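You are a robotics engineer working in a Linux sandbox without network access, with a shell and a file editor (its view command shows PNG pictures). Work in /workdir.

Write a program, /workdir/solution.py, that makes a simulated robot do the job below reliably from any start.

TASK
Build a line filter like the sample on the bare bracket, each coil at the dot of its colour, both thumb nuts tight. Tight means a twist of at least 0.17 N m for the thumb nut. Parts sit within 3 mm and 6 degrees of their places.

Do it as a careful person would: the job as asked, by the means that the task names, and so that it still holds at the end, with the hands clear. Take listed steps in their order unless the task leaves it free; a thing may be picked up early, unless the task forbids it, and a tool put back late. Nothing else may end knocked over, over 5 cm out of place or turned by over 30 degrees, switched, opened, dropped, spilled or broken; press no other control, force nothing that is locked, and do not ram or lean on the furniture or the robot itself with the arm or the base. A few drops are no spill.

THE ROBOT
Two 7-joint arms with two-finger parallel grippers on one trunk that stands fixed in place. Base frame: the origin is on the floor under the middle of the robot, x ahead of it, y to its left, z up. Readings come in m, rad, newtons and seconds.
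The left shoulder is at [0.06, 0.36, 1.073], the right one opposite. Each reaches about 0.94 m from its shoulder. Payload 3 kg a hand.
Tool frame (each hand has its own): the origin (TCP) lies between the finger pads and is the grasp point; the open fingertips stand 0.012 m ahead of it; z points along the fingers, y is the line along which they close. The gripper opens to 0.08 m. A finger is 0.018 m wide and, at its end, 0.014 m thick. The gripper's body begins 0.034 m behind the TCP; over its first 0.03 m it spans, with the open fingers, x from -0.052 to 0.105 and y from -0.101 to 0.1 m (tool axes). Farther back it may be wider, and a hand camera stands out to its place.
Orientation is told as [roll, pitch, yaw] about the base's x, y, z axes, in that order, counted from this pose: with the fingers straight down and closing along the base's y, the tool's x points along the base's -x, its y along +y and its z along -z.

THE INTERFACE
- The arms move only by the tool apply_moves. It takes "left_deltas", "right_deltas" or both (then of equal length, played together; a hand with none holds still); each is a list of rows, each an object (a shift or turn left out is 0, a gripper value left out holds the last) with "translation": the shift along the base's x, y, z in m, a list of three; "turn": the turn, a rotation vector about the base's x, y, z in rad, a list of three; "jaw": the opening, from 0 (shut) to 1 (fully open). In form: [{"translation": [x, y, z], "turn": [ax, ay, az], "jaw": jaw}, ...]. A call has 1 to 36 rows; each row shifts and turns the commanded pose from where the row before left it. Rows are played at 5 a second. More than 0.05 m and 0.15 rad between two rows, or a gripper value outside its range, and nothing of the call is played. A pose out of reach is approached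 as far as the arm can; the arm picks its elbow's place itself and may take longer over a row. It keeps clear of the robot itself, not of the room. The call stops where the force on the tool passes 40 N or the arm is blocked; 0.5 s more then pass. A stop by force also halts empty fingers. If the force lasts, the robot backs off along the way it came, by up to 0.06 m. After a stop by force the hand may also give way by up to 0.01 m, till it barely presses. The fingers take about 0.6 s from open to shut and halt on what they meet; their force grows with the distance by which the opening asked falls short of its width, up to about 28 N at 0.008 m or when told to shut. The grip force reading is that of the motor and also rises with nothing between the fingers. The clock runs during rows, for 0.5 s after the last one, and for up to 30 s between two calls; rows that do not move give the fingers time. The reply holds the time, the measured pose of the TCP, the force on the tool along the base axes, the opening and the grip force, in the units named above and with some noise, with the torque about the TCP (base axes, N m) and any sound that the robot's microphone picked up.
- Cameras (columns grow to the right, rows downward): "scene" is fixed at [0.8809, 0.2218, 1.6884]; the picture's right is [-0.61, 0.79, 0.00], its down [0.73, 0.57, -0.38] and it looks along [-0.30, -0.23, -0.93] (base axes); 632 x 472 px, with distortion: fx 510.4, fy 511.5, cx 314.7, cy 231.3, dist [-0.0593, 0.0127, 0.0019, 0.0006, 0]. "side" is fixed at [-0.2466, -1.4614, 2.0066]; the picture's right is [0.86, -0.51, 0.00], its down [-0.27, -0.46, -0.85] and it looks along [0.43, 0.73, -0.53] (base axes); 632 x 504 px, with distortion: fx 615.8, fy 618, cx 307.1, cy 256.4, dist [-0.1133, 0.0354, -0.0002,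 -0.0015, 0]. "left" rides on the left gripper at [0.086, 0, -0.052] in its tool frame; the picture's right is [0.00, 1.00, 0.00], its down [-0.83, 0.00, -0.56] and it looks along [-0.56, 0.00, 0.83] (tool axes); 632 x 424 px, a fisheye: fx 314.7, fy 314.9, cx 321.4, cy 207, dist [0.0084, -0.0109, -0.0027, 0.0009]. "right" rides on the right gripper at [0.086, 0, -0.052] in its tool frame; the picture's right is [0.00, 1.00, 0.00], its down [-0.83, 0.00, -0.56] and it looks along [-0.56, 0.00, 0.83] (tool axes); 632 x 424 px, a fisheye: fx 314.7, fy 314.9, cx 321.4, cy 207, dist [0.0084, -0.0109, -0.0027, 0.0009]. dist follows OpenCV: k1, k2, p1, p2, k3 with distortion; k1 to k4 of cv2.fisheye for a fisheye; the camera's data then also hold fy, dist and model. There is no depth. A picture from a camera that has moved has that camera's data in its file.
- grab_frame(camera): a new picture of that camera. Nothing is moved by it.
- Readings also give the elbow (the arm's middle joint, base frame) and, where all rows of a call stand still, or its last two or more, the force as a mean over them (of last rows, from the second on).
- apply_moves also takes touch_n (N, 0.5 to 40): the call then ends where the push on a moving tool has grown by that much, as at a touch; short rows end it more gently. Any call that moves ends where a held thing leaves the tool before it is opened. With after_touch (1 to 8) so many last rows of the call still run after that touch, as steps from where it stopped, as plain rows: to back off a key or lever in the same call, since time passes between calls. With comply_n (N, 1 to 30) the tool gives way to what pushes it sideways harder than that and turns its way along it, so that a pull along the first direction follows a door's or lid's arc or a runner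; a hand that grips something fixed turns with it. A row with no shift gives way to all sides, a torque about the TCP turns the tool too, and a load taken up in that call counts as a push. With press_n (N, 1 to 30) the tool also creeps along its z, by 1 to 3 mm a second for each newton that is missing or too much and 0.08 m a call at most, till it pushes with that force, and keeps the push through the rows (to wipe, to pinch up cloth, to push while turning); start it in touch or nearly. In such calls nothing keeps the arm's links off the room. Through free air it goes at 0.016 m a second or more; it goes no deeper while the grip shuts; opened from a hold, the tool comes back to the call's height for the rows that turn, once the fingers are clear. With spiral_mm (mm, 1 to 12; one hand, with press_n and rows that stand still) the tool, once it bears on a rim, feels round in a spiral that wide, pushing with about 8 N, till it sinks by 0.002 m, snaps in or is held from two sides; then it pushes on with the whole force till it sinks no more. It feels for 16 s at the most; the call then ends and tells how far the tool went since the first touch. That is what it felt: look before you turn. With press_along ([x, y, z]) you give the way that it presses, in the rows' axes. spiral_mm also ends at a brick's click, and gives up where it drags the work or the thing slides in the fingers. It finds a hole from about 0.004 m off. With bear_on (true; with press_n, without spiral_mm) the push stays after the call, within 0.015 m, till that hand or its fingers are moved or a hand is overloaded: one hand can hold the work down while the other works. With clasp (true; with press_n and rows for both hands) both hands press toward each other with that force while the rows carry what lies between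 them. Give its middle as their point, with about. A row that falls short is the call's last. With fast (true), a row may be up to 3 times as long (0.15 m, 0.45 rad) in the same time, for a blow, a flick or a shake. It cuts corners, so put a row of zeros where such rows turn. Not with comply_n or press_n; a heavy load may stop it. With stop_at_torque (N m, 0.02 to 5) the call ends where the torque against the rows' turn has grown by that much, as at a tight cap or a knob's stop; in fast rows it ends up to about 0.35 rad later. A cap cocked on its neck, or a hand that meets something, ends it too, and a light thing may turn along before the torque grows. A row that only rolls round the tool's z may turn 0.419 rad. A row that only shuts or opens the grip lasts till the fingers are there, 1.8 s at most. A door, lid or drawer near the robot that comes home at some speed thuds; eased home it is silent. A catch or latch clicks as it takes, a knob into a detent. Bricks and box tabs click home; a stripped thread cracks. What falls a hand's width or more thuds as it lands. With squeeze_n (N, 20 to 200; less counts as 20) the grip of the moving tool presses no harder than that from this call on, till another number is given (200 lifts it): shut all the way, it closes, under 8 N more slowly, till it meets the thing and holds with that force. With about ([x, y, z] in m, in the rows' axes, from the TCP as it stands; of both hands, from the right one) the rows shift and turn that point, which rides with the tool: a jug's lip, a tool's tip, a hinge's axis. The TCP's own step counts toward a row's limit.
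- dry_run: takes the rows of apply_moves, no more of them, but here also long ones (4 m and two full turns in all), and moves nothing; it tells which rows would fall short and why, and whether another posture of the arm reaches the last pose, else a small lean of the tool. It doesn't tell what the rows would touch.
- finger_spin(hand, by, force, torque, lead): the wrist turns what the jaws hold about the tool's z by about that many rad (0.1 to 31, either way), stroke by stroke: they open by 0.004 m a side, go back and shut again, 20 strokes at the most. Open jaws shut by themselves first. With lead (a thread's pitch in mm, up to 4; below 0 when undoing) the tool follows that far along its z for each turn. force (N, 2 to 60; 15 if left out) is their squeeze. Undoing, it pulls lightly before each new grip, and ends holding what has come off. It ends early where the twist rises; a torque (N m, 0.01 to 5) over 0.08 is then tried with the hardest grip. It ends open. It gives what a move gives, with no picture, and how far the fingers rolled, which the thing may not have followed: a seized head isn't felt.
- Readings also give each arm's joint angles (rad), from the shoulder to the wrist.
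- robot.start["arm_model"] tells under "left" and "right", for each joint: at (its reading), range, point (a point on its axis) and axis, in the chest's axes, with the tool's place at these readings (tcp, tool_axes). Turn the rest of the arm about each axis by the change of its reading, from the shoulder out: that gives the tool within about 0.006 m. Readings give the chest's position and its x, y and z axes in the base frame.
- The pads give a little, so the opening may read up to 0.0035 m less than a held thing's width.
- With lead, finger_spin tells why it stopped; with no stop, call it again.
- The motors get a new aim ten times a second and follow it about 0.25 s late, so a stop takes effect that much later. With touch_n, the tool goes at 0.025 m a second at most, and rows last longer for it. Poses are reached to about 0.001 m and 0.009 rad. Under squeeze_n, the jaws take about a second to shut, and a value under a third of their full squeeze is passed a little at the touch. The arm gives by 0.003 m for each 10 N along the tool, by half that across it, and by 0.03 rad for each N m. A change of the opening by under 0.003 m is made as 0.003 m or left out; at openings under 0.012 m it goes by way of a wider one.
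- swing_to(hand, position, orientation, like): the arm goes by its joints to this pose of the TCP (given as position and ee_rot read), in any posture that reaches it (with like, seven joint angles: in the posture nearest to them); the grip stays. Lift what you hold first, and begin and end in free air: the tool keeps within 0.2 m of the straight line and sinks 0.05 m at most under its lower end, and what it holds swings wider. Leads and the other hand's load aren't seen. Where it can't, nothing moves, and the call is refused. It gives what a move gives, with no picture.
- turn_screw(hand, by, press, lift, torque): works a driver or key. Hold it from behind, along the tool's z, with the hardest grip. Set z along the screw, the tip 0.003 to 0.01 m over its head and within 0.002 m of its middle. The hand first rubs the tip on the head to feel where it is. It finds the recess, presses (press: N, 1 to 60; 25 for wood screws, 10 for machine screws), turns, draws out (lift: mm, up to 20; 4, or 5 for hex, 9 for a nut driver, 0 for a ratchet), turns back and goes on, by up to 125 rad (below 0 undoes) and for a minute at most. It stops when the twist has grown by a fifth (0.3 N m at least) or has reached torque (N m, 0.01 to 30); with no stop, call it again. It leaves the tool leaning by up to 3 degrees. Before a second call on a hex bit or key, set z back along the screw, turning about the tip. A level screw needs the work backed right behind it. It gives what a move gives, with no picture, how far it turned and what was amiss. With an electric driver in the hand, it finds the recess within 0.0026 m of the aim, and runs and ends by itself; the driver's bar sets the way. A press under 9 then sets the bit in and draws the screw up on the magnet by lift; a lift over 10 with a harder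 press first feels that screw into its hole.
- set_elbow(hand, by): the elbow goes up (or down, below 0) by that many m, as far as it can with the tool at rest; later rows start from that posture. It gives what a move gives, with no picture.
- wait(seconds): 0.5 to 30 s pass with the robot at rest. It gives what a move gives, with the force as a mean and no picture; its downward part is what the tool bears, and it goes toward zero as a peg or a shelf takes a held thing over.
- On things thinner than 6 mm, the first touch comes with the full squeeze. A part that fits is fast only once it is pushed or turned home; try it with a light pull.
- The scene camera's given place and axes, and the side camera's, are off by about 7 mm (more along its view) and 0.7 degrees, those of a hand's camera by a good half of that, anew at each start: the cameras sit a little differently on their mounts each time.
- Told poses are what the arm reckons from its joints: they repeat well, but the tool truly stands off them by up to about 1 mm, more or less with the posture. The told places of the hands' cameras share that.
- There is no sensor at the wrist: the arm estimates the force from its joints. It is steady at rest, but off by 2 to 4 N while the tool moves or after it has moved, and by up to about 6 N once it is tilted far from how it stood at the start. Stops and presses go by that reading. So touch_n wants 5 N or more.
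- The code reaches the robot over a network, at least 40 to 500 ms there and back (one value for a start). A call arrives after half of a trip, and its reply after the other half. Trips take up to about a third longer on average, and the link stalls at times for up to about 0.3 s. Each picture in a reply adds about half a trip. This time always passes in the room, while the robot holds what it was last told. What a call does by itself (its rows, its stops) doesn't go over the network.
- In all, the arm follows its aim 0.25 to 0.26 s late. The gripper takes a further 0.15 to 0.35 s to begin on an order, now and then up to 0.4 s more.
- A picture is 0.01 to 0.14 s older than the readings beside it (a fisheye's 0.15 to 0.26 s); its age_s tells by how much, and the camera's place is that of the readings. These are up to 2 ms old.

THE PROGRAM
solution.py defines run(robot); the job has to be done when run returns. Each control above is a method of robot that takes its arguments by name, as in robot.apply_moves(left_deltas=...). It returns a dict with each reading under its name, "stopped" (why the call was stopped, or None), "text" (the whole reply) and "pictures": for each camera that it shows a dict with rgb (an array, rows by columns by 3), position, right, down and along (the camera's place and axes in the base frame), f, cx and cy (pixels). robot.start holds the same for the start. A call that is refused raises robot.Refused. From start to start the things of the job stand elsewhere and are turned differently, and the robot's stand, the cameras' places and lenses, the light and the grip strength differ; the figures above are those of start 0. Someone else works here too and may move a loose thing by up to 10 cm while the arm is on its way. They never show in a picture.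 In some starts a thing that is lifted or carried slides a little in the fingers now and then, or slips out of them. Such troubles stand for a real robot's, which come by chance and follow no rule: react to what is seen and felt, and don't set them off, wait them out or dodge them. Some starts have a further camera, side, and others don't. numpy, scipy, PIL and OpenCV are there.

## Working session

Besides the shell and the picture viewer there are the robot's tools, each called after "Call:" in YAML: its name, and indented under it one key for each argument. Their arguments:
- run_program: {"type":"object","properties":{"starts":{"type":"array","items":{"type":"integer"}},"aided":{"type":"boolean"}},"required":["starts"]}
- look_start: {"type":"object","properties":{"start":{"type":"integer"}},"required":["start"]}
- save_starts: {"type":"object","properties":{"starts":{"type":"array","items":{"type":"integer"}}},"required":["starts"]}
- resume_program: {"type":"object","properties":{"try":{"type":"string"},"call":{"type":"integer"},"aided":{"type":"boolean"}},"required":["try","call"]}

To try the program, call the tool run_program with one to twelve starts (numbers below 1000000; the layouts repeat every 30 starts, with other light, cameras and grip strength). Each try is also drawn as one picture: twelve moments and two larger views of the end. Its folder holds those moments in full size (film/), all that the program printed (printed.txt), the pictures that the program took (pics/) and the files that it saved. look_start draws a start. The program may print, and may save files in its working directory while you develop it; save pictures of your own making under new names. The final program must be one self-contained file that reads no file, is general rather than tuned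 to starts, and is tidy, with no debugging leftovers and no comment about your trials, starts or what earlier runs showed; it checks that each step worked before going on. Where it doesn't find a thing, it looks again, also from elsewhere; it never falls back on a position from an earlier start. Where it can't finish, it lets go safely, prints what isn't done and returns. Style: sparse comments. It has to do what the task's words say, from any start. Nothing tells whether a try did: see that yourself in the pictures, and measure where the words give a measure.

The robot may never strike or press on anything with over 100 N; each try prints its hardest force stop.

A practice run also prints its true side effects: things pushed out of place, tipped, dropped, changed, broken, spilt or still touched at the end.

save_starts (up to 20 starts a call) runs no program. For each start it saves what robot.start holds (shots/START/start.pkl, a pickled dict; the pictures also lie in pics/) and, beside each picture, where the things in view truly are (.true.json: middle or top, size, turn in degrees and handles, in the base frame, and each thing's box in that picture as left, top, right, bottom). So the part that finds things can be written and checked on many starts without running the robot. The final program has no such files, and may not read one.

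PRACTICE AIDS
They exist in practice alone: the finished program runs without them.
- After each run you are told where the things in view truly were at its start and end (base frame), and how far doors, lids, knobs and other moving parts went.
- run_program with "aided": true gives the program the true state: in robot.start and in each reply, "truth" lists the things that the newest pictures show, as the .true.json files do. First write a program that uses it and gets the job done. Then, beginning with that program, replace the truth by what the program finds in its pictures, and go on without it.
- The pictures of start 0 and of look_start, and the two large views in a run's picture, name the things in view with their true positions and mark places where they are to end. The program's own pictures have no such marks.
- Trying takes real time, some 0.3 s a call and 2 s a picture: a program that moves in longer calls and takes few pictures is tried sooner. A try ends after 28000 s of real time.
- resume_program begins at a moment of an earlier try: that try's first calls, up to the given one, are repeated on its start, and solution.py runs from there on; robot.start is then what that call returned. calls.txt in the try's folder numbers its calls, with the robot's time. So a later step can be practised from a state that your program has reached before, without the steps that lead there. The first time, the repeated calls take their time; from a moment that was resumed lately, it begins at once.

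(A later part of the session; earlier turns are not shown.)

```bash
cd /workdir/dev; cat src/60_job.py
```

```text
# ---------------------------------------------------------------- the job

ORDER = ('core', 'red coil', 'green coil', 'yoke', 'strap', 'first nut', 'second nut')
SURVEY = [(0, 0.3, 0.32, 0.72), (0, -0.3, 0.36, 0.72), (-1.4, 0.55, 0.3, 0.7), (1.4, 0.55, 0.3, 0.7)]
SURVEY_LINES = [(0.29, -0.08), (0.17, 0.04), (0.41, -0.19)]
PECKS = [np.vstack([[0, 0], ring(radius, corners=count)]) * MM for radius, count in ((0, 1), (0.5, 4), (1, 8))]
LOAD_SHIFTS = [(0, [0, 0, 0, 0, 0, 0], 0), (0, [0, 0, MM, 0, 0.2, 0], 0.03), (0, [0, MM, MM, 0.2, 0, 0], 0.04),
               (5 * MM, [MM, 0, 6 * MM, 0, 0, 0], 0.04), (0, [8 * MM, 0, MM, 0, 0, 0], 0.05),
               (4 * MM, [4 * MM, 0, 7 * MM, 0, 0.25, 0], 0.08)]
PITCH = 0.8
NUT_GRIP = 14.5 * MM
TIGHT = 0.17
Fit = namedtuple('Fit', 'merit score count T')


class Job:
    def __init__(self, robot):
        self.robot = robot
        self.hands = [Hand(robot, 'left'), Hand(robot, 'right')]
        self.things = make_things()
        self.bracket, self.core = self.things['bracket'], self.things['core']
        self.built = []
        self.red_side = 0
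        self.bare, self.informed = False, False
        self.doubts, self.bad_spots, self.bad_grips = [], [], []

    def others(self, *but):
        return [(t.shape, t.T) for t in self.things.values() if t.T is not None and t not in but]

    def room(self, *but, mounted=()):
        """What stands on the bench but for some things, and with others already in their places."""
        return Room([apply(T, shape.skin) for shape, T in self.others(*but)]
                    + [thing.cloud(self.bracket.T @ seat) for thing in mounted for seat in self.seats(thing)])

    def seats(self, thing):
        """The thing's places in the bracket's frame."""
        if thing.round:
            taken = [apply(inv(self.bracket.T), t.T[:3, 3])[0] for t in self.built if t.round and t is not thing]
            spots = [(x, 89) for x in (-STUD_X, STUD_X) if all(x * other < 0 for other in taken)]
        else:
            spots = [{'core': (0, SEAT_Z), 'yoke': (0, 72), 'strap': (0, 80), 'red coil': (self.red_side * LEG_X, 30),
                      'green coil': (-self.red_side * LEG_X, 30)}[thing.name]]
        return [pose([x * MM, 0, z * MM]) for x, z in spots]

    def goals(self, thing):
        on_core = 'coil' in thing.name and self.core in self.built
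        base = self.bracket.T
        if on_core:
            base = pose(self.core.T[:3, 3] - SEAT_Z * MM * Z, (yaw_of(base) + wrap(yaw_of(self.core.T) - yaw_of(base), np.pi)) * Z)
        return [base @ seat @ S for seat in self.seats(thing) for S in thing.twins]

    def in_place(self, thing, height=2.5 * MM):
        for goal in self.goals(thing):
            off = apply(thing.T, thing.middle) - apply(goal, thing.middle)
            turn = norm(rotvec(thing.T @ inv(goal)))
            if norm(off[:2]) < 2.2 * MM and abs(off[2]) < height and turn < (5 + 4 * thing.round) * DEG:
                return True
        return False

    # ------------------------------------------------------------ moving about

    def clear_height(self, hand, T, gap, room):
        """The lowest height at which the hand and its load pass safely at T."""
        points = np.vstack([hand.hull(T, gap), apply(T, pads(gap / 2)), apply(T, pads(0))])
        if hand.load:
            points = np.vstack([points, hand.load.cloud(T @ hand.held)])
        loose = [t.cloud()[:, 2].max() for t in self.things.values() if t.grips and t.T is not None and t not in self.built]
        floor = min(max([BENCH + 0.03, *loose]), BENCH + 0.062)
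        return T[2, 3] + 0.012 - min(room.headroom(points)[2], points[:, 2].min() - floor)

    def travel(self, hand, T, jaw=None):
        """Takes the hand to T, low over the bench but over everything on it."""
        for other in self.hands:
            if other is not hand and T is not hand.rest:
                self.park(other)
        stride = 0.025 if hand.load else 0.04
        room, way = self.room(), [hand.aim, *hand.between(hand.aim, T, stride)]
        gap = max(hand.gap, jaw or 0)
        need = maximum_filter1d([self.clear_height(hand, P, gap, room) for P in way], 3)
        need = np.maximum(need, [P[2, 3] for P in way])
        need = np.minimum(np.maximum.accumulate(need), np.maximum.accumulate(need[::-1])[::-1])
        way = [shifted(P, (z - P[2, 3]) * Z) for P, z in zip(way, need)]
        hand.go(*way, way[-1], stride=1.1 * stride, jaw=jaw)
        if not hand.is_at(T):
            hand.ease(T)

    def park(self, hand):
        if not hand.is_at(hand.rest, 0.02, 0.2):
            self.travel(hand, hand.rest)
        hand.raise_elbow()

    # ------------------------------------------------------------ looking

    def survey(self, hand, y):
        views = []
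        for heading, pitch, distance, x in SURVEY:
            hand.move(camera_on([x, y, BENCH], distance, heading, pitch), jaw=OPEN)
            views.append(hand.look())
        hand.go(hand.rest)
        hand.raise_elbow()
        if not hand.calibrated:
            portrait = copy.copy(views[0])
            portrait.rgb, portrait.fields = np.median([view.rgb for view in views], 0).astype(np.uint8), {}
            hand.mount, hand.bench, hand.calibrated = calibrate(views, portrait, (0.7, y))
        return views

    def take_stock(self):
        """Looks over the bench, again from elsewhere while anything is missing or unsure."""
        groups = []
        if self.built and self.built[-1].name == 'yoke':
            self.built.pop()  # it lies loose on the core and may have been jolted
        for lines in SURVEY_LINES:
            groups += [self.survey(hand, y) for hand, y in zip(self.hands, lines)]
            overview = Overview(groups)
            self.bare |= bare_bench(groups, Overview.CORNER, Overview.SIZE)
            if self.locate(overview) and all(hand.calibrated for hand in self.hands):
                break
        if self.bracket.T is None or not self.red_side:
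            raise Trouble('the bracket with its two dots is not to be seen')
        self.informed = True

    def doubt(self, thing, T):
        """What speaks against a pose: it proved wrong before, is far from the last one, or is taken."""
        middle = apply(T, thing.middle)
        wrong = sum(thing.lies_alike(T, other, 0.01, 0.7) for shape, other in self.doubts if shape is thing.shape)
        far = thing.last is not None and norm(middle[:2] - thing.last[:2]) > 0.15
        inner = 0.8 * thinned(thing.cloud(T), 100) + 0.2 * middle
        taken = any(shape.contains(apply(inv(P), inner)).mean() > 0.4 for shape, P in self.others(thing))
        return 0.12 * (min(wrong, 2) + far) + taken

    def locate(self, overview):
        """Brings the poses of the loose things up to date; tells whether all are sure."""
        def consider(thing, poses, least, tilted=False):
            for T in poses:
                merit, T = overview.confirm(thing, T, self.others(thing), tilted)
                merit -= self.doubt(thing, T) + 0.07 * tilted
                if merit > merits[thing]:
                    merits[thing], best[thing] = merit, T
            thing.T = best[thing] if merits[thing] > least else None

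        loose = [t for t in self.things.values() if t not in self.built]
        merits, best, before = dict.fromkeys(loose, 0), {}, self.bracket.T
        for thing in [t for t in loose if t.T is not None]:
            place = apply(thing.T, thing.middle)
            consider(thing, [thing.T], 0.45)
            if thing.T is None:
                thing.last = place
        for upright, least in ((True, 0.5), (False, 0.38)):
            for thing in [t for t in loose if t.T is None or t.last is not None]:
                consider(thing, self.guesses(thing, overview, upright), least)
        for thing in [t for t in loose if t.grips and t.last is not None and merits[t] < 0.55]:
            room = self.room(thing)
            poses = overview.strewn(thing, room, 14)
            consider(thing, [*poses, best[thing]] if thing in best else poses, 0.3, tilted=True)
            consider(thing, [room.settled(thing, best[thing])] if thing in best else [], 0.3)
        self.orient(overview, before)
        return self.red_side != 0 and min(merits.values()) > 0.42

    def orient(self, overview, before):
        """Turns the sample and the bracket the right way round by their dots; what is built follows the bracket."""
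        for thing in [self.things['sample']] + [self.bracket] * (not self.built):
            if thing.T is not None:
                ways = [thing.T, thing.T @ HALF_TURN]
                contrasts = [overview.dot_contrast(T, self.others(thing)) for T in ways]
                thing.T, contrast = ways[np.abs(contrasts).argmax()], max(contrasts, key=abs)
                if thing is self.bracket:
                    self.red_side = np.sign(contrast) * (abs(contrast) > 0.2)
        if self.built and self.bracket.T is None:
            self.bracket.T = before
        elif self.built:
            if abs(wrap(yaw_of(self.bracket.T) - yaw_of(before))) > np.pi / 2:
                self.bracket.T = self.bracket.T @ HALF_TURN
            for thing in self.built:
                thing.T = self.bracket.T @ inv(before) @ thing.T

    def guesses(self, thing, overview, upright):
        """Poses worth checking for a thing: upright on the bench, or else on its side or on the bracket."""
        room = self.room(thing, *self.built) if thing is self.bracket else self.room(thing)
        poses = []
        for rest in thing.rests[:1] if upright else thing.rests[1:]:
            period = 0.01 if thing.spins(rest) else np.pi * (1 if rest[2, 2] > 0.9 else 2)
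            near = [T for T in overview.candidates(thing.shape, rest, period, 30)
                    if (room.gaps(thing.cloud(T))[:, 0] < -3 * MM).mean() < 0.35]
            poses += near[:5 if thing.grips else 2]
        if thing.grips and not upright and self.bracket.T is not None:
            poses += [shifted(self.bracket.T @ seat, lift * Z) for seat in self.seats(thing)
                      for lift in ((0, 2.5 * MM, 5 * MM) if thing.round else (0,))]
        return poses

    def fit_near(self, view, thing, start, hand, spans, rise=0):
        """Fits a thing within one of the spans (mm) of start; returns its edges' support and count, and the pose."""
        others = self.others(thing) + ([(hand.load.shape, view.tool @ hand.held)] if hand.load else [])
        drop = hand.bench - thing.cloud(start)[:, 2].min()
        start = shifted(start, drop * Z) if abs(drop) < 4 * MM else start
        frame, fits = thing.frame(start), []
        for span in np.multiply(spans, MM):
            turn = 0 if thing.spins(start) else span / thing.radius
            T = search([view], thing.shape, start, frame, [span, span, rise, 0, 0, turn], others)
            T = refine([view], thing.shape, T, frame, [2 * MM, 2 * MM, 0.35 * MM + rise / 2, 1e-4, 1e-4, 0.03], others)
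            score, count = edge_score([view], thing.shape, T, others)
            moved = norm((thing.cloud(T) - thing.cloud(start))[:, :2], axis=1).mean()
            fits.append((score * (count >= 25) - 0.025 * max(0, moved / MM - 1), score, count, T))
        return Fit(*max(fits, key=lambda fit: fit[0]))

    def refit(self, view, thing, hand, spans, least, rise=0):
        """Corrects the pose of a thing; tells whether the picture bears it out."""
        fit = self.fit_near(view, thing, thing.T, hand, spans, rise)
        if fit.merit < least:
            return False
        change = fit.T @ inv(thing.T)
        for part in [thing, *self.built] if thing is self.bracket else [thing]:
            part.T = change @ part.T
        return True

    def other_way_up(self, view, thing, hand):
        """Whether the picture shows the thing turned over rather than as it is taken to lie."""
        over = thing.T @ pose(thing.middle) @ pose(turn=np.pi * X) @ pose(-thing.middle)
        if abs(thing.uprightness(over) - thing.uprightness(thing.T)) < 1:
            return False
        same, other = (self.fit_near(view, thing, T, hand, (2, 5)) for T in (thing.T, over))
        return (other.score - 0.25) * other.count > 1.1 * (same.score - 0.25) * same.count

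    def refit_load(self, view, hand):
        """Measures how the load sits in the fingers, where it may have slid or turned."""
        shape, T, others = hand.load.shape, view.tool @ hand.held, self.others()
        fits, scores = [], []
        for sunk, span, doubt in LOAD_SHIFTS:
            guess = search([view], shape, shifted(T, -sunk * Z), view.tool, span, others)
            fits.append(refine([view], shape, guess, view.tool, [MM, 0.5 * MM, MM, 0.01, 0.02, 0.01], others))
            scores.append(edge_score([view], shape, fits[-1], others)[0] - doubt)
        if max(scores) < 0.4:
            raise Trouble(f'it is not clear how the {hand.load.name} sits in the fingers')
        hand.held = inv(view.tool) @ fits[np.argmax(scores)]

    def look_at_bracket(self, hand, T):
        """Measures the bracket, and the load, from beside the tool pose T."""
        room, poses = self.room(), []
        height = self.clear_height(hand, T, hand.gap, room)
        for x, y in ((-30, 40), (0, 45), (-30, 0), (0, 0)):
            pair = [shifted(T, (T[:3, :3] @ [x, side, 0]) * [MM, MM, 0]) for side in {y, -y}]
            for P in sorted(pair, key=lambda P: -P[0, 3]):
                poses.append(shifted(P, (max(height, self.clear_height(hand, P, hand.gap, room)) - P[2, 3]) * Z))
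        for P in [P for P in poses if hand.reaches(P)][:2]:
            self.travel(hand, P)
            view = hand.look()
            if hand.load:
                self.refit_load(view, hand)
            if self.refit(view, self.bracket, hand, (2, 6), 0.36):
                return view
        raise Trouble('the bracket is not where it was')

    def in_sight(self, thing, T):
        """The share of the thing that nothing hides from the camera of a hand at T."""
        points, eye = thinned(thing.cloud(), 100), (T @ CAMERA)[:3, 3]
        hidden = [shape.hides(apply(inv(P), points), apply(inv(P), eye)) for shape, P in self.others(thing)]
        return 1 - np.any(hidden, 0).mean()

    def look_at(self, thing, hand, tool, jaw):
        """Measures a loose thing, from over the tool pose if it shows from there; the hand ends over that pose."""
        if hand.elbow_out() > 0.8:
            self.park(hand)
        over = vantage = shifted(tool, 0.05 * Z)
        if self.in_sight(thing, over) < 0.65:
            room, middle, heading = self.room(), apply(thing.T, thing.middle), heading_and_lean(tool)[0]
            poses = [camera_on(middle, 0.2, heading + turn * DEG, pitch) for pitch in (0.3, 0, 0.6)
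                     for turn in sorted(range(-180, 180, 30), key=abs)]
            poses = [over, *[P for P in poses if room.cost(hand, P, max(jaw, 0.04)) < 0.9]]
            vantage = max(poses, key=lambda P: min(self.in_sight(thing, P), 0.85))
< truncated lines 269-277 >
...----------------------------------------------- picking and setting down

    def pick(self, thing, grip):
        hand = grip.hand
        self.look_at(thing, hand, thing.T @ grip.take, grip.opening)
        take = thing.T @ grip.take
        closing = (thing.T @ grip.tool)[:3, 1]
        up = Z - closing[2] * closing
        self.bad_grips.append((hand, take))
        thing.last = take[:3, 3]
        hand.ease(shifted(take, 0.05 * Z))
        hand.ease(shifted(take, 0.018 * up))
        hand.ease(take, 4 * MM)
        if hand.set_jaw(0) or not -3.6 * MM < hand.gap - grip.width < 1.5 * MM:
            raise Trouble(f'the fingers got no good hold on the {thing.name}')
        self.bad_grips.pop()
        hand.load, hand.held = thing, inv(grip.tool)
        hand.held[:3, 3] += (inv(hand.T) @ thing.T @ grip.tool)[:3, 3] * [1, 0, 1]
        thing.T = None
        hand.go(shifted(take, 0.015 * Z), stride=5 * MM)

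    def let_go(self, hand, T):
        """Opens the fingers on a load that rests at T."""
        hand.load.T, hand.load = T, None
        hand.set_jaw(hand.gap + (7 if hand.gap > 25 * MM else 9) * MM)

    def free_spots(self, thing, T, room):
        """Spots of bare bench with space for the thing, the nearest to T first."""
        grid = level_grid(Overview.CORNER, Overview.SIZE, CELL, BENCH)
        space = distance_transform_edt(self.bare) * CELL
        spots = grid[::14, ::14][space[::14, ::14] > 0.6 * thing.radius + 0.015]
        spots = [spot for spot in spots[room.gaps(spots)[:, 2] > -MM] if spot[0] < 0.86
                 and all(norm(spot[:2] - bad[:2]) > 0.05 for bad in self.bad_spots)]
        return sorted(spots, key=lambda spot: norm(spot[:2] - T[:2, 3]))

    def set_down(self, hand, goal, tipped, slack=8 * MM):
        """Lowers the load to the bench in the tipped pose, from where it comes to lie as at goal."""
        tool = tipped @ inv(hand.held)
        self.bad_spots.append(apply(goal, hand.load.middle))
        self.travel(hand, shifted(tool, 0.03 * Z))
        hand.move(shifted(tool, -2 * MM * Z), stride=2.5 * MM, touch_n=7)
        if hand.T[2, 3] > tool[2, 3] + slack:
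            raise Trouble(f'the {hand.load.name} touched down too early')
        self.bad_spots.pop()
        self.let_go(hand, goal)
        hand.go(shifted(hand.aim, 0.03 * Z), stride=0.01)

    def relay(self, thing, way):
        self.pick(thing, way.grip)
        self.set_down(way.grip.hand, way.goal, way.tipped)

    def put_aside(self, hand):
        """Sets the load down on the nearest free spot, level if that can be done."""
        thing, room = hand.load, self.room()
        now = hand.T @ hand.held
        hanging = pose(turn=tool_axes(heading_and_lean(hand.T)[0])) @ hand.held
        for turned in (thing.levelled(now), hanging):
            for spot, yaw in itertools.product(self.free_spots(thing, now, room), (0, 0.8, -0.8, 1.6, -1.6)):
                goal = thing.laid(pose(turn=yaw * Z) @ turned, spot)
                tool = lifted_clear(goal @ inv(hand.held), hand.gap)
                if stands_free(thing, goal, room) and room.cost(hand, tool, hand.gap + 0.01) < 2:
                    return self.set_down(hand, goal, tool @ hand.held, np.inf)
        raise Trouble(f'there is no free spot for the {thing.name}')

    def drag(self, thing):
        """Slides a thing that cannot be gripped to where it can; tells whether there was a way to."""
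        room = self.room(thing)
        drag = best_drag(thing, self.hands, room, self.free_spots(thing, thing.T, room))
        if not drag.hand:
            return False
        hand, start = drag.hand, inv(thing.T) @ drag.start
        self.look_at(thing, hand, drag.start, 0)
        hand.ease(shifted(thing.T @ start, 0.05 * Z))
        hand.ease(shifted(thing.T @ start, 4 * MM * Z))
        hand.move(shifted(hand.aim, -0.01 * Z), stride=MM, touch_n=6)
        hand.move(shifted(hand.aim, drag.way), stride=2 * MM, press_n=7, press_along=[0, 0, -1])
        thing.T, thing.last = drag.end, hand.T[:3, 3]
        hand.go(shifted(hand.T, 0.025 * Z), stride=0.01)
        self.informed = False
        return True

    # ------------------------------------------------------------ mounting

    def feel_in(self, hand, seat, entry, pecks):
        """Taps about the expected spot until the load sinks past its entry; tells whether it did."""
        depth = min(2.5 * MM, entry - 2 * MM)
        span = hand.load.shape.skin[:, 0].max() * 0.8
        points = apply(hand.held, [-span * X, span * X])
        hand.go(shifted(seat, (hand.aim[2, 3] - seat[2, 3]) * Z), stride=0.015)
        touched = hand.move(shifted(seat, (entry + 2.5 * MM) * Z), stride=5 * MM, touch_n=8)
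        if touched and hand.T[2, 3] > seat[2, 3] + entry + 5 * MM:
            return False
        for offset in pecks:
            above = shifted(seat, [*offset, entry + 2.5 * MM])
            hand.move(above)
            hand.settle(above, points, 0.25 * MM)
            hand.move(shifted(hand.aim, -(depth + 4 * MM) * Z), stride=1.5 * MM, touch_n=6)
            if hand.T[2, 3] < seat[2, 3] + entry - depth + 0.5 * MM:
                return True
        return False

    def lower(self, hand, z):
        """Lowers the load until it rests; tells whether that is at height z."""
        for _ in range(3):
            hand.move(shifted(hand.aim, (z - hand.aim[2, 3] - MM) * Z), stride=2 * MM, touch_n=10)
            if hand.T[2, 3] < z + 2 * MM:
                return True
            hand.go(shifted(hand.T, 2 * MM * Z))
        return False

    def mount(self, hand, goal):
        """Puts the load in its place."""
        thing = hand.load
        entry = {'core': 4.6, 'coil': 42, 'yoke': 0, 'strap': 13.4, 'nut': 10.4}[thing.name.split()[-1]] * MM
        for pecks in PECKS:
            view = self.look_at_bracket(hand, goal @ inv(hand.held))
            if 'coil' in thing.name:
                self.refit(view, self.core, hand, (1, 2), 0.35)
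            goal = min(self.goals(thing), key=lambda T: norm(rotvec(T @ inv(goal))) + 20 * norm((T - goal)[:3, 3]))
            seat = goal @ inv(hand.held)
            if self.room().headroom(hand.hull(seat, hand.gap + 7 * MM))[0] < -3 * MM or hand.spare(seat)[0] < 0:
                raise Trouble(f'the {thing.name} sits too askew in the fingers')
            if self.feel_in(hand, seat, entry, pecks) and self.lower(hand, seat[2, 3] + 5.5 * MM * thing.round):
                break
        else:
            raise Trouble(f'the {thing.name} does not go into its place')
        self.let_go(hand, shifted(goal, 5.2 * MM * thing.round * Z))
        if thing.round:
            return self.screw_down(thing, hand)
        hand.go(shifted(hand.aim, 0.03 * Z), stride=0.01)
        self.built.append(thing)
        try:
            view = self.look_at_bracket(hand, hand.aim)
        finally:
            self.built.pop()
        if not (self.refit(view, thing, hand, (1.5, 3), 0.25) and self.in_place(thing)):
            raise Trouble(f'the {thing.name} is not seen in its place')
        self.built.append(thing)

    def centre_on(self, nut, hand):
        """Sets the open jaws round a nut on its stud; returns how far that has yet to go down."""
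        if not self.refit(hand.look(), nut, hand, (3,), 0.36, rise=3 * MM):
            raise Trouble(f'the {nut.name} is not seen on its stud')
        T = pose(nut.T[:3, 3] + NUT_GRIP * Z, tool_axes(heading_and_lean(hand.aim)[0]))
        hand.move(T)
        hand.settle(T, [0 * Z], 0.4 * MM)
        return nut.T[2, 3] - self.goals(nut)[0][2, 3]

    def twist(self, hand):
        """Turns the nut on with the hardest grip, but not so far as to turn the bracket; returns the twist taken."""
        def turn():
            hand.move(pose(hand.aim[:3, 3], Rotation.from_rotvec(-0.075 * Z).as_matrix() @ hand.aim[:3, :3]))
            return hand.twist

        idle = np.mean([turn() for _ in range(7)])
        hand.set_jaw(0)
        loaded, most = [turn(), turn()], 0
        while len(loaded) < 14 and most < 1.55 * TIGHT:
            loaded.append(turn())
            most = max(most, np.mean(loaded[-3:]) - idle)
        hand.set_jaw(34 * MM)
        return most

    def screw_down(self, nut, hand):
        self.centre_on(nut, hand)
        for _ in range(5):
            reply = hand.read(self.robot.finger_spin(hand=hand.side, by=31, lead=PITCH, torque=0.25))
            nut.T = shifted(nut.T, -reply['fingers rolled'] / (2 * np.pi) * PITCH * MM * Z)
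            if self.centre_on(nut, hand) < 1.5 * MM and reply['stopped']:
                break
        else:
            raise Trouble(f'the {nut.name} does not run down')
        for _ in range(4):
            hand.go(pose(hand.aim[:3, 3], tool_axes(hand.wrist_middle(hand.aim) + 0.8)))
            self.centre_on(nut, hand)
            if self.twist(hand) > 1.4 * TIGHT:
                break
        else:
            raise Trouble(f'the {nut.name} is not tight')
        hand.go(shifted(hand.aim, 0.03 * Z), stride=0.01)
        self.built.append(nut)

    def return_to(self, nut):
        """Takes up the work on a nut that sits on its stud."""
        room = self.room(nut)
        grips = usable(grips_on(nut, nut.T, self.hands, [0]), nut.T, room)
        if not grips:
            raise Trouble(f'no hand reaches the {nut.name}')
        hand, take = grips[0].hand, nut.T @ grips[0].take
        self.look_at(nut, hand, take, grips[0].opening)
        hand.ease(nut.T @ grips[0].take)
        self.screw_down(nut, hand)

    # ------------------------------------------------------------ deciding

    def grips_for(self, thing, room, leans=LEANS):
        """The grips for a thing as it lies, with those like one that failed put back."""
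        def failures(grip):
            take = thing.T @ grip.take
            return sum(hand is grip.hand and norm((T - take)[:3, 3]) < 0.015 and norm(rotvec(T @ inv(take))) < 0.3
                       for hand, T in self.bad_grips)

        grips = [grip._replace(cost=grip.cost + 2 * failures(grip)) for grip in best_grips(thing, self.hands, room, leans)]
        return sorted(grips, key=lambda grip: grip.cost)

    def layover(self, thing, grips, room):
        """The best way to set a thing down handier: upright, or else ready to be turned further."""
        spots, better = self.free_spots(thing, thing.T, room), []
        for rest in sorted(thing.rests, key=thing.uprightness, reverse=True):
            T = shifted(rest, [0.7, 0, BENCH])
            if thing.uprightness(rest) < thing.uprightness(thing.T) - 0.6:
                break
            elif better:
                leaning = grips_on(thing, T, self.hands, LEANS)
                onward = [way.grip._replace(cost=way.cost) for goal in better for way in ways_down(thing, leaning, goal)[:24]]
            else:
                onward = onward_grips(thing, T, self.goals(thing), self.hands, room)
            best = best_layover(thing, ways_down(thing, grips, rest), onward, rest, spots[:60], room)
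            if best.grip:
                return best
            better += [rest] * bool(onward)
        return Transfer()

    def fetch_ahead(self, thing, earlier):
        """Moves a part that mounting the earlier ones would put out of reach; tells whether it did."""
        later, then = self.room(thing, *earlier, mounted=earlier), np.inf
        for leans in ([0], LEANS):
            then = min([then, *[grip.cost for grip in self.grips_for(thing, later, leans)]])
            if then < 5:
                return False
        room = self.room(thing)
        grips = self.grips_for(thing, room)
        if grips and grips[0].cost < then - 0.7:
            way = self.layover(thing, grips, self.room(thing, mounted=[t for t in earlier if not t.round]))
            if way.grip:
                self.relay(thing, way)
                return True
        return not grips and np.isinf(then) and self.drag(thing)

    def advance(self, thing):
        """Mounts the thing, or brings it to where and how it can be mounted from."""
        if thing.T is None:
            raise Trouble(f'the {thing.name} is not to be found')
        if thing.round and self.in_place(thing, 7 * MM):
            return self.return_to(thing)
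        if self.in_place(thing):
            return self.built.append(thing)
        room, goals = self.room(thing), self.goals(thing)
        for leans in ([0], LEANS):
            grips = self.grips_for(thing, room, leans)
            direct = best_transfer(grips, goals, room, steepest=0.02 if thing.round else 0.3)
            if direct.cost < 2.5:
                break
        cost = direct.cost + 5 * (thing.uprightness(thing.T) < np.cos(2 * DEG))
        layover = self.layover(thing, grips, room) if cost > 3 else Transfer()
        if layover.cost + 1 < cost:
            self.relay(thing, layover)
        elif direct.grip:
            self.pick(thing, direct.grip)
            self.mount(direct.grip.hand, direct.goal)
        elif not self.drag(thing):
            self.doubts.append((thing.shape, thing.T))
            raise Trouble(f'no hand can get at the {thing.name}')

    def stand_back(self):
        """Sets down what the hands hold and parks them."""
        for hand in self.hands:
            hand.read(self.robot.wait(seconds=0.5))
            if hand.load and hand.gap > 6 * MM:
                self.put_aside(hand)
            elif hand.gap < OPEN - 8 * MM and not hand.is_at(hand.rest, 0.02, 0.2):
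                hand.load = None
                hand.set_jaw(hand.gap + 8 * MM)
        for hand in self.hands:
            self.park(hand)

    def step(self):
        waiting = [self.things[name] for name in ORDER if self.things[name] not in self.built]
        for k, thing in enumerate(waiting):
            if k and thing.T is not None and self.fetch_ahead(thing, waiting[:k]):
                return
        self.advance(waiting[0])

    def build(self):
        """Works step by step; after a trouble it clears the hands and looks over the bench again."""
        troubles = Counter()
        for _ in range(60):
            try:
                if not self.informed:
                    if self.bracket.T is not None:
                        self.stand_back()
                    self.take_stock()
                self.step()
            except (Trouble, self.robot.Refused) as trouble:
                print(f'Trouble: {trouble}')
                troubles[str(trouble)] += 1
                self.informed = False
            if len(self.built) == len(ORDER) or troubles.total() > 20 or max(troubles.values(), default=0) > 5:
                break


def run(robot):
    job = Job(robot)
    job.build()
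    try:
        job.stand_back()
    except (Trouble, robot.Refused) as trouble:
        print(f'The hands could not be parked: {trouble}')
    missing = [name for name in ORDER if job.things[name] not in job.built]
    print('Not mounted: ' + ', '.join(missing) if missing else 'The filter is built and both nuts are tight.')
```

```bash
cd /workdir/dev; cat src/50_plan.py src/40_hand.py
```

```text
# ---------------------------------------------------------------- choosing how to move a thing

Grip = namedtuple('Grip', 'cost hand tool width take opening')
Transfer = namedtuple('Transfer', 'cost grip goal tipped', defaults=(np.inf, None, None, None))
Drag = namedtuple('Drag', 'cost hand start way end', defaults=(np.inf, None, None, None, None))
LEANS = np.arange(-55, 56, 5) * DEG
TIPS = np.arange(0, 76, 5) * DEG
TILTS = np.array([0, 2, 4, 8, 12, 16, 20]) * DEG
PAD_FACE = np.array([(x, 0, z) for x in range(-8, 9, 2) for z in range(-6, 12, 2)]) * MM


class Room:
    """How high things stand on the bench, with their outlines widened by a tight, a fair and a wide margin."""
    CORNER, STEP, CELLS = np.array([0.4, -0.6]), 1.5 * MM, np.array([480, 880])

    def __init__(self, clouds):
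        points = np.vstack([np.zeros((0, 3)), *clouds])
        heights = np.full(self.CELLS, BENCH, np.float32)
        np.maximum.at(heights, self.cell(points), points[:, 2])
        self.heights = np.dstack([cv2.dilate(heights, cv2.getStructuringElement(cv2.MORPH_ELLIPSE, (n, n)))
                                  for n in (5, 11, 19)])

    def cell(self, points):
        return tuple(np.rint((points[:, :2] - self.CORNER) / self.STEP).astype(int).clip(0, self.CELLS - 1).T)

    def gaps(self, points):
        """How far each point could sink, for each of the three margins."""
        return points[:, 2:] - self.heights[self.cell(points)]

    def headroom(self, points):
        return self.gaps(points).min(0)

    def settled(self, thing, T):
        """T levelled and let down on what is under it."""
        T = thing.levelled(T)
        points = thing.cloud(T)
        return shifted(T, -np.median(self.gaps(points[points[:, 2] < points[:, 2].min() + MM])[:, 0]) * Z)

    def cost(self, hand, T, gap):
        """How cramped or stretched the hand is at T; infinite where it does not fit."""
        if lean_of(T) > 1.1 or not (hand.reaches(T) and hand.reaches(shifted(T, 0.04 * Z))):
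            return np.inf
        tight, fair, wide = self.headroom(hand.hull(T, gap)) < 0.9 * MM
        length, turn = hand.spare(T)
        return np.inf if tight else fair + 0.4 * wide + max(0, 1 - length / 0.03) + max(0, 1 - turn / 0.8)


def release(grip):
    return min(grip.width + 7 * MM, OPEN)


def lifted_clear(tool, gap):
    return shifted(tool, max(0, BENCH + 1.3 * MM - apply(tool, pads(gap))[:, 2].min()) * Z)


def grips_on(thing, T, hands, leans):
    """The grips that suit a thing lying as at T, wherever that is."""
    grips, itself = [], Room([thing.cloud(T)])
    for (point, axis, width), side, lean in itertools.product(thing.grips, (1, -1), leans):
        closing = side * T[:3, :3] @ axis
        if abs(closing[2]) > 0.6:
            continue
        down = (closing[2] * closing - Z) / np.sqrt(1 - closing[2] ** 2)
        tool = pose(apply(T, point), lean * closing) @ pose(turn=np.c_[np.cross(closing, down), closing, down])
        tool, opening = lifted_clear(tool, width), min(width + 12 * MM, OPEN)
        contact = min(thing.shape.contains(apply(inv(T) @ tool, PAD_FACE + k * (width / 2 - 1.5 * MM) * Y)).mean()
                      for k in (-1, 1))
        lever = norm((tool[:3, 3] - apply(T, thing.middle))[:2])
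        if contact > 0.1 and itself.headroom(gripper(tool, opening))[0] > 0:
            cost = lean_of(tool) / 0.2 + lever / 0.03 + 4 * max(0, 0.4 - contact)
            grips += [Grip(cost, hand, inv(T) @ tool, width, inv(T) @ tool, opening) for hand in hands]
    return grips


def stretched(grip, T, top):
    """The grip with the hand nearer its shoulder: tilted, or wide open so that the far finger rakes the thing in."""
    tool = T @ grip.tool
    inward = tool[:3, 1] * np.sign(tool[:3, 1] @ (grip.hand.shoulder - tool[:3, 3]))
    for tilt, rake in sorted(itertools.product(TILTS, (0, 1)), key=lambda way: way[0] / 0.06 + 1.5 * way[1]):
        needed = min(grip.width + 12 * MM + 0.04 * tilt, OPEN)
        opening = OPEN if rake else needed
        take = pose(tool[:3, 3] + (opening - needed) / 2 * inward,
                    Rotation.from_rotvec(tilt * np.cross(Z, inward)).as_matrix() @ tool[:3, :3])
        take = lifted_clear(take, opening)
        far_tip = apply(take, pads(opening)).reshape(2, -1, 3)[..., 2].min(1).max()
        if far_tip < top - 3.5 * MM and not (rake and top > BENCH + 0.03):
            yield grip._replace(cost=grip.cost + tilt / 0.06 + 1.5 * rake, take=inv(T) @ take, opening=opening)


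def usable(grips, T, room, top=None):
    """Those of the grips that can take their thing from pose T, best first."""
    found = []
    for grip in grips:
        near = top and grip.hand.spare(T @ grip.tool)[0] > -0.06
        for way in stretched(grip, T, top) if near else [grip]:
            cost = room.cost(way.hand, T @ way.take, way.opening)
            if np.isfinite(cost):
                found.append(way._replace(cost=way.cost + cost))
                break
    return sorted(found, key=lambda grip: grip.cost)


def best_transfer(grips, goals, room, limit=np.inf, steepest=1.1):
    """The best way, if any costs less than limit, to set a thing down at one of the goals."""
    best = Transfer(limit)
    for grip in grips:
        if grip.cost >= best.cost:
            break
        for goal in goals:
            tool = goal @ grip.tool
            if lean_of(tool) < steepest:
                cost = grip.cost + lean_of(tool) / 0.4 + room.cost(grip.hand, tool, release(grip))
                if cost < best.cost:
                    best = Transfer(cost, grip, goal)
    return best if best.grip else Transfer()


def stands_free(thing, T, room, margin=2):
    return room.headroom(thing.cloud(T))[margin] > -3 * MM


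def best_grips(thing, hands, room, leans=LEANS):
    return usable(grips_on(thing, thing.T, hands, leans), thing.T, room, thing.cloud()[:, 2].max())


def onward_grips(thing, T, goals, hands, room):
    """The upright grips that take a thing lying as at T to one of its goals, with the cost of that."""
    ways = [best_transfer([grip], goals, room, steepest=0.3) for grip in grips_on(thing, T, hands, [0])]
    return [way.grip._replace(cost=way.cost) for way in ways if way.grip]


def ways_down(thing, grips, rest):
    """How the grips can let go of a thing on a bare bench so that it comes to lie as in rest, best first."""
    ways = []
    for grip, S in itertools.product(grips, thing.twins[:1] if thing.spins(rest) else thing.twins):
        tool = rest @ S @ grip.tool
        for tip in TIPS[TIPS > lean_of(tool) - 1.05] if abs(tool[2, 1]) < 0.2 else ():
            tipped = thing.tipped(rest @ S, -tip * np.sign(tool[2, 0]) * tool[:3, 1])
            if tipped is None:
                break
            lift = max(0, 1.2 * MM - gripper(tipped @ grip.tool, release(grip))[:, 2].min())
            if lift < 3 * MM:
                cost = grip.cost + lean_of(tipped @ grip.tool) / 0.4 + tip / 0.12 + lift / (3 * MM)
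                ways.append(Transfer(cost, grip, rest @ S, shifted(tipped, lift * Z)))
                break
    return sorted(ways, key=lambda way: way.cost)


def best_layover(thing, ways, onward, rest, spots, room):
    """The best of the ways, and a free spot, to set a thing down ready for one of the onward grips."""
    best = Transfer()
    for tried, spot in enumerate(spots if ways and onward else ()):
        far = norm(spot[:2] - thing.T[:2, 3]) / 0.2
        if best.cost < ways[0].cost + min(grip.cost for grip in onward) + far + tried / 8:
            break
        for P in [pose(spot, yaw * DEG * Z) for yaw in range(0, 360, 24)]:
            for second in usable(onward, P @ rest, room)[:1] if stands_free(thing, P @ rest, room) else ():
                for cost, grip, goal, tipped in ways[:120]:
                    cost += second.cost + far
                    if cost < best.cost:
                        cost += room.cost(grip.hand, P @ tipped @ grip.tool, release(grip))
                    if cost < best.cost:
                        best = Transfer(cost, grip, P @ goal, P @ tipped)
    return best


def fingertip_poses(thing, hands, room):
    """Poses in which the shut fingers rest on top of a thing, best first."""
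    itself, middle, poses = Room([thing.cloud()]), apply(thing.T, thing.middle), []
    leans = [0 * Z] + [np.r_[axis, 0] for lean in (10, 20, 25, 30, 40) for axis in ring(lean * DEG, corners=12)]
    places = [middle + along * thing.T[:3, 0] for along in (0, -0.025, 0.025, -0.05, 0.05)
              if abs(along) < thing.shape.skin[:, 0].max() - 8 * MM and abs(along * thing.T[2, 0]) < 0.02]
    for lean, heading, place in itertools.product(leans, range(0, 360, 30), places):
        T = pose(turn=tool_axes(heading * DEG, lean))
        tips = apply(T, pads(0))
        T = shifted(T, place - tips[tips[:, 2] < tips[:, 2].min() + 0.3 * MM].mean(0))
        T = shifted(T, -itself.headroom(apply(T, pads(0)))[0] * Z)
        cost = norm(place - middle) / 0.025 + norm(lean)
        poses += [(cost + room.cost(hand, shifted(T, -3 * MM * Z), 0), hand, T) for hand in hands]
    return sorted((way for way in poses if np.isfinite(way[0])), key=lambda way: way[0])


def best_drag(thing, hands, room, spots):
    """The best way to slide a thing under the fingertips to where it lies flat and can be gripped."""
    best, starts = Drag(), fingertip_poses(thing, hands, room)[:60]
    flat = thing.laid(thing.levelled(thing.T), np.r_[apply(thing.T, thing.middle)[:2], BENCH])
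    grips, top = grips_on(thing, flat, hands, LEANS[5:-5:2]), thing.cloud(flat)[:, 2].max()
    for length in (0.02, 0.035, 0.06, 0.09) if starts and spots else ():
        for way in np.c_[ring(length, corners=12), np.zeros(12)]:
            end, steps = shifted(flat, way), np.linspace(0, way, 5)[1:]
            if not all(stands_free(thing, T, room, 0) for T in [end, *[shifted(thing.T, step) for step in steps]]):
                continue
            unknown = norm((spots - apply(end, thing.middle))[:, :2], axis=1).min()
            for grip in usable(grips, end, room, top)[:1]:
                for cost, hand, T in starts:
                    cost += grip.cost + length / 0.06 + unknown / 0.03
                    if cost < best.cost:
                        cost += max(room.cost(hand, shifted(T, step), 0) for step in steps)
                    if cost < best.cost:
                        best = Drag(cost, hand, T, way, end)
    return best


# ---------------------------------------------------------------- the hands

OPEN = 0.08
ARM_LENGTH = 0.719


def box_skin(*spans):
    """Points on the faces of a box given by its three spans in mm."""
    grid = np.stack(np.meshgrid(*[np.linspace(a, b, int((b - a) / 6) + 2) for a, b in spans]), -1).reshape(-1, 3)
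    return np.unique(grid[((grid == grid.min(0)) | (grid == grid.max(0))).any(1)], axis=0) * MM


PAD = box_skin((-9, 9), (0, 14), (-7, 12))
SHANK = np.vstack([box_skin((-10.5, 10.5), (6, 21), (-16, -7)), box_skin((-10.5, 10.5), (6, 27), (-36, -16))])
HOUSING = np.vstack([box_skin((-17, 17), (-100, 100), (-46, -34)), box_skin((-24, 24), (-103, 103), (-80, -46)),
                     box_skin((-55, -27), (-19, 19), (-85, -45)), box_skin((-55, 55), (-55, 55), (-135, -105))])
HAND_CAMERA = np.vstack([box_skin((82, 102), (-16, 16), (-60, -49)), box_skin((72, 111), (-16, 16), (-85, -60)),
                         box_skin((48, 72), (-16, 16), (-90, -73))])
FOREARM = np.array([(x, y, -70 * np.sqrt(1 - (y / 110) ** 2 - (min(x, 0) / 110) ** 2))
                    for x in range(-48, 200, 8) for y in range(-96, 97, 8)]) * MM


def pads(gap):
    return np.vstack([(PAD + gap / 2 * Y) * [1, k, 1] for k in (-1, 1)])


def gripper(T, gap):
    """Points on the gripper, all but the pads lowered by a margin."""
    shanks = [(SHANK + gap / 2 * Y) * [1, k, 1] for k in (-1, 1)]
    return np.vstack([apply(T, pads(gap)), apply(T, np.vstack([*shanks, HOUSING, HAND_CAMERA])) - 2.5 * MM * Z])


class Hand:
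    def __init__(self, robot, side):
        self.robot, self.side = robot, side
        self.sign = 1 if side == 'left' else -1
        self.shoulder = np.add(robot.start['chest position'], robot.start['arm_model'][side]['point'][0])
        self.rest = pose([0.42, 0.5 * self.sign, 1.0], DOWN)
        self.mount, self.bench, self.calibrated = np.zeros(6), BENCH, False
        self.aim = None
        self.load = self.held = None
        self.read(robot.start)
        self.posture = self.joints

    def read(self, reply):
        turn = Rotation.from_euler('xyz', reply[self.side + '_ee_rot']).as_matrix() @ DOWN
        self.T = pose(reply[self.side + '_position'], turn)
        self.gap = reply[self.side + '_finger_gap']
        self.twist = reply[self.side + '_moment'][2]
        self.joints = list(reply[self.side + '_joint angles'])
        if self.aim is None or reply['stopped'] or not self.is_at(self.aim, 2.5 * MM, 0.02):
            self.aim = self.T
        return reply

    def is_at(self, T, near=3 * MM, angle=0.03):
        return norm(self.T[:3, 3] - T[:3, 3]) < near and norm(rotvec(self.T @ inv(T))) < angle

    def wrist_middle(self, T):
        """The heading at which the last joint stands in the middle of its range."""
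        reach = T[:3, 3] - 0.207 * T[:3, 2] - self.shoulder
        return np.arctan2(reach[1], reach[0]) - self.sign * np.pi / 4

    def wrist(self, T):
        """Where the forearm ends."""
        point = T[:3, 3] - 0.207 * T[:3, 2]
        inward = np.cross(T[:3, 2], np.cross(self.shoulder - point, T[:3, 2]))
        return point + 0.088 * inward / norm(inward)

    def spare(self, T):
        """How much arm length (m) and wrist turn (rad) is left over at this pose."""
        return (ARM_LENGTH - norm(self.wrist(T) - self.shoulder),
                2.86 - abs(wrap(heading_and_lean(T)[0] - self.wrist_middle(T))))

    def reaches(self, T):
        length, turn = self.spare(T)
        outward = (T[:2, 3] - self.shoulder[:2]) / norm(T[:2, 3] - self.shoulder[:2])
        return length > 4 * MM and turn > 0.25 and T[:2, 2] @ outward > -0.3

    def hull(self, T, gap):
        """Points on the gripper and under the forearm."""
        wrist = self.wrist(T)
        along = (self.shoulder - wrist) / norm(self.shoulder - wrist)
        return np.vstack([gripper(T, gap), wrist + FOREARM @ [along, np.cross(Z, along), Z] - 2.5 * MM * Z])

    def between(self, start, end, stride=0.04):
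        """Poses from start to end that turn the wrist the way its range allows."""
        (h0, lean0), (h1, lean1) = heading_and_lean(start), heading_and_lean(end)
        if abs(wrap(h1 - h0)) < 0.2:
            h1 = h0 + wrap(h1 - h0)
        else:
            h0, h1 = (m + wrap(h - m) for h, m in ((h0, self.wrist_middle(start)), (h1, self.wrist_middle(end))))
        way = end[:3, 3] - start[:3, 3]
        count = int(max(norm(way) / stride, (abs(h1 - h0) + norm(lean1 - lean0)) / 0.14)) + 1
        return [pose(start[:3, 3] + t * way, tool_axes(h0 + t * (h1 - h0), lean0 + t * (lean1 - lean0)))
                for t in np.arange(1, count + 1) / count]

    def play(self, rows, **options):
        """Plays the rows; returns why they were stopped, or None."""
        for first in range(0, len(rows), 36):
            reply = self.robot.apply_moves(**{self.side + '_deltas': rows[first:first + 36]}, **options)
            if reply['stopped']:
                break
        self.read(reply)
        if self.load:
            self.load.last = self.T[:3, 3]
        if self.load and (self.gap < 6 * MM or 'left the tool' in (reply['stopped'] or '')):
            lost, self.load = self.load, None
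            raise Trouble(f'the {lost.name} slipped out of the fingers')
        return reply['stopped']

    def move(self, *stations, stride=0.04, jaw=None, **options):
        poses = [T for a, b in zip([self.aim, *stations], stations) for T in self.between(a, b, stride)]
        rows = [{'translation': (b - a)[:3, 3].tolist(), 'turn': rotvec(b @ inv(a)).tolist()}
                for a, b in zip([self.aim, *poses], poses)]
        if jaw is not None:
            rows[0]['jaw'] = min(jaw / OPEN, 1.0)
        self.aim = poses[-1]
        return self.play(rows, **options)

    def go(self, *stations, **options):
        stopped = self.move(*stations, **options)
        if not stopped and not self.is_at(stations[-1]):
            stopped = self.move(stations[-1], stride=0.01)
        if stopped or not self.is_at(stations[-1], 5 * MM, 0.05):
            raise Trouble(f'the {self.side} hand did not get through')

    def ease(self, T, stride=5 * MM):
        """Goes gently to T, where nothing should be in the way."""
        for _ in range(2):
            self.move(T, stride=stride, touch_n=9)
            if self.is_at(T):
                return
        raise Trouble(f'something is in the way of the {self.side} hand')

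    def elbow_out(self):
        """How far the elbow has wandered to the side."""
        return abs(self.joints[2])

    def raise_elbow(self):
        """Gives the arm, at rest, the posture that it began with."""
        if self.elbow_out() > 0.35:
            self.read(self.robot.swing_to(hand=self.side, position=self.rest[:3, 3].tolist(),
                                          orientation=[0, 0, 0], like=self.posture))

    def set_jaw(self, gap):
        return self.play([{'jaw': min(gap / OPEN, 1.0)}])

    def settle(self, T, points, near):
        """Nudges the hand until points that ride with it (tool frame) lie level within near of where T has them."""
        for attempt in range(6):
            errors = apply(T, points) - apply(self.T, points)
            if norm(errors[:, :2], axis=1).max() < near * (1 + attempt / 5):
                break
            turn = rotvec(T @ inv(self.T))
            turn *= 0.7 * (abs(turn) > [0.007, 0.007, 0.003])
            shift = 0.7 * errors.mean(0) - np.cross(turn, self.T[:3, :3] @ np.mean(points, 0))
            aim = pose(self.aim[:3, 3] + shift, Rotation.from_rotvec(turn).as_matrix() @ self.aim[:3, :3])
            self.move(shifted(aim, 2 * MM * Z), aim)

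    def look(self):
        self.read(self.robot.wait(seconds=0.5))
        picture = self.robot.grab_frame(camera=self.side)['pictures'][self.side]
        return View(picture, self.T[:3, 3], self.gap, self.mount)


def camera_on(target, distance, heading, pitch):
    """The tool pose that has the target in the middle of the picture."""
    camera = pose(turn=tool_axes(heading, pitch * np.array([-np.sin(heading), np.cos(heading), 0]))) @ CAMERA
    return pose(np.array(target) - distance * camera[:3, 2], camera[:3, :3]) @ inv(CAMERA)
```

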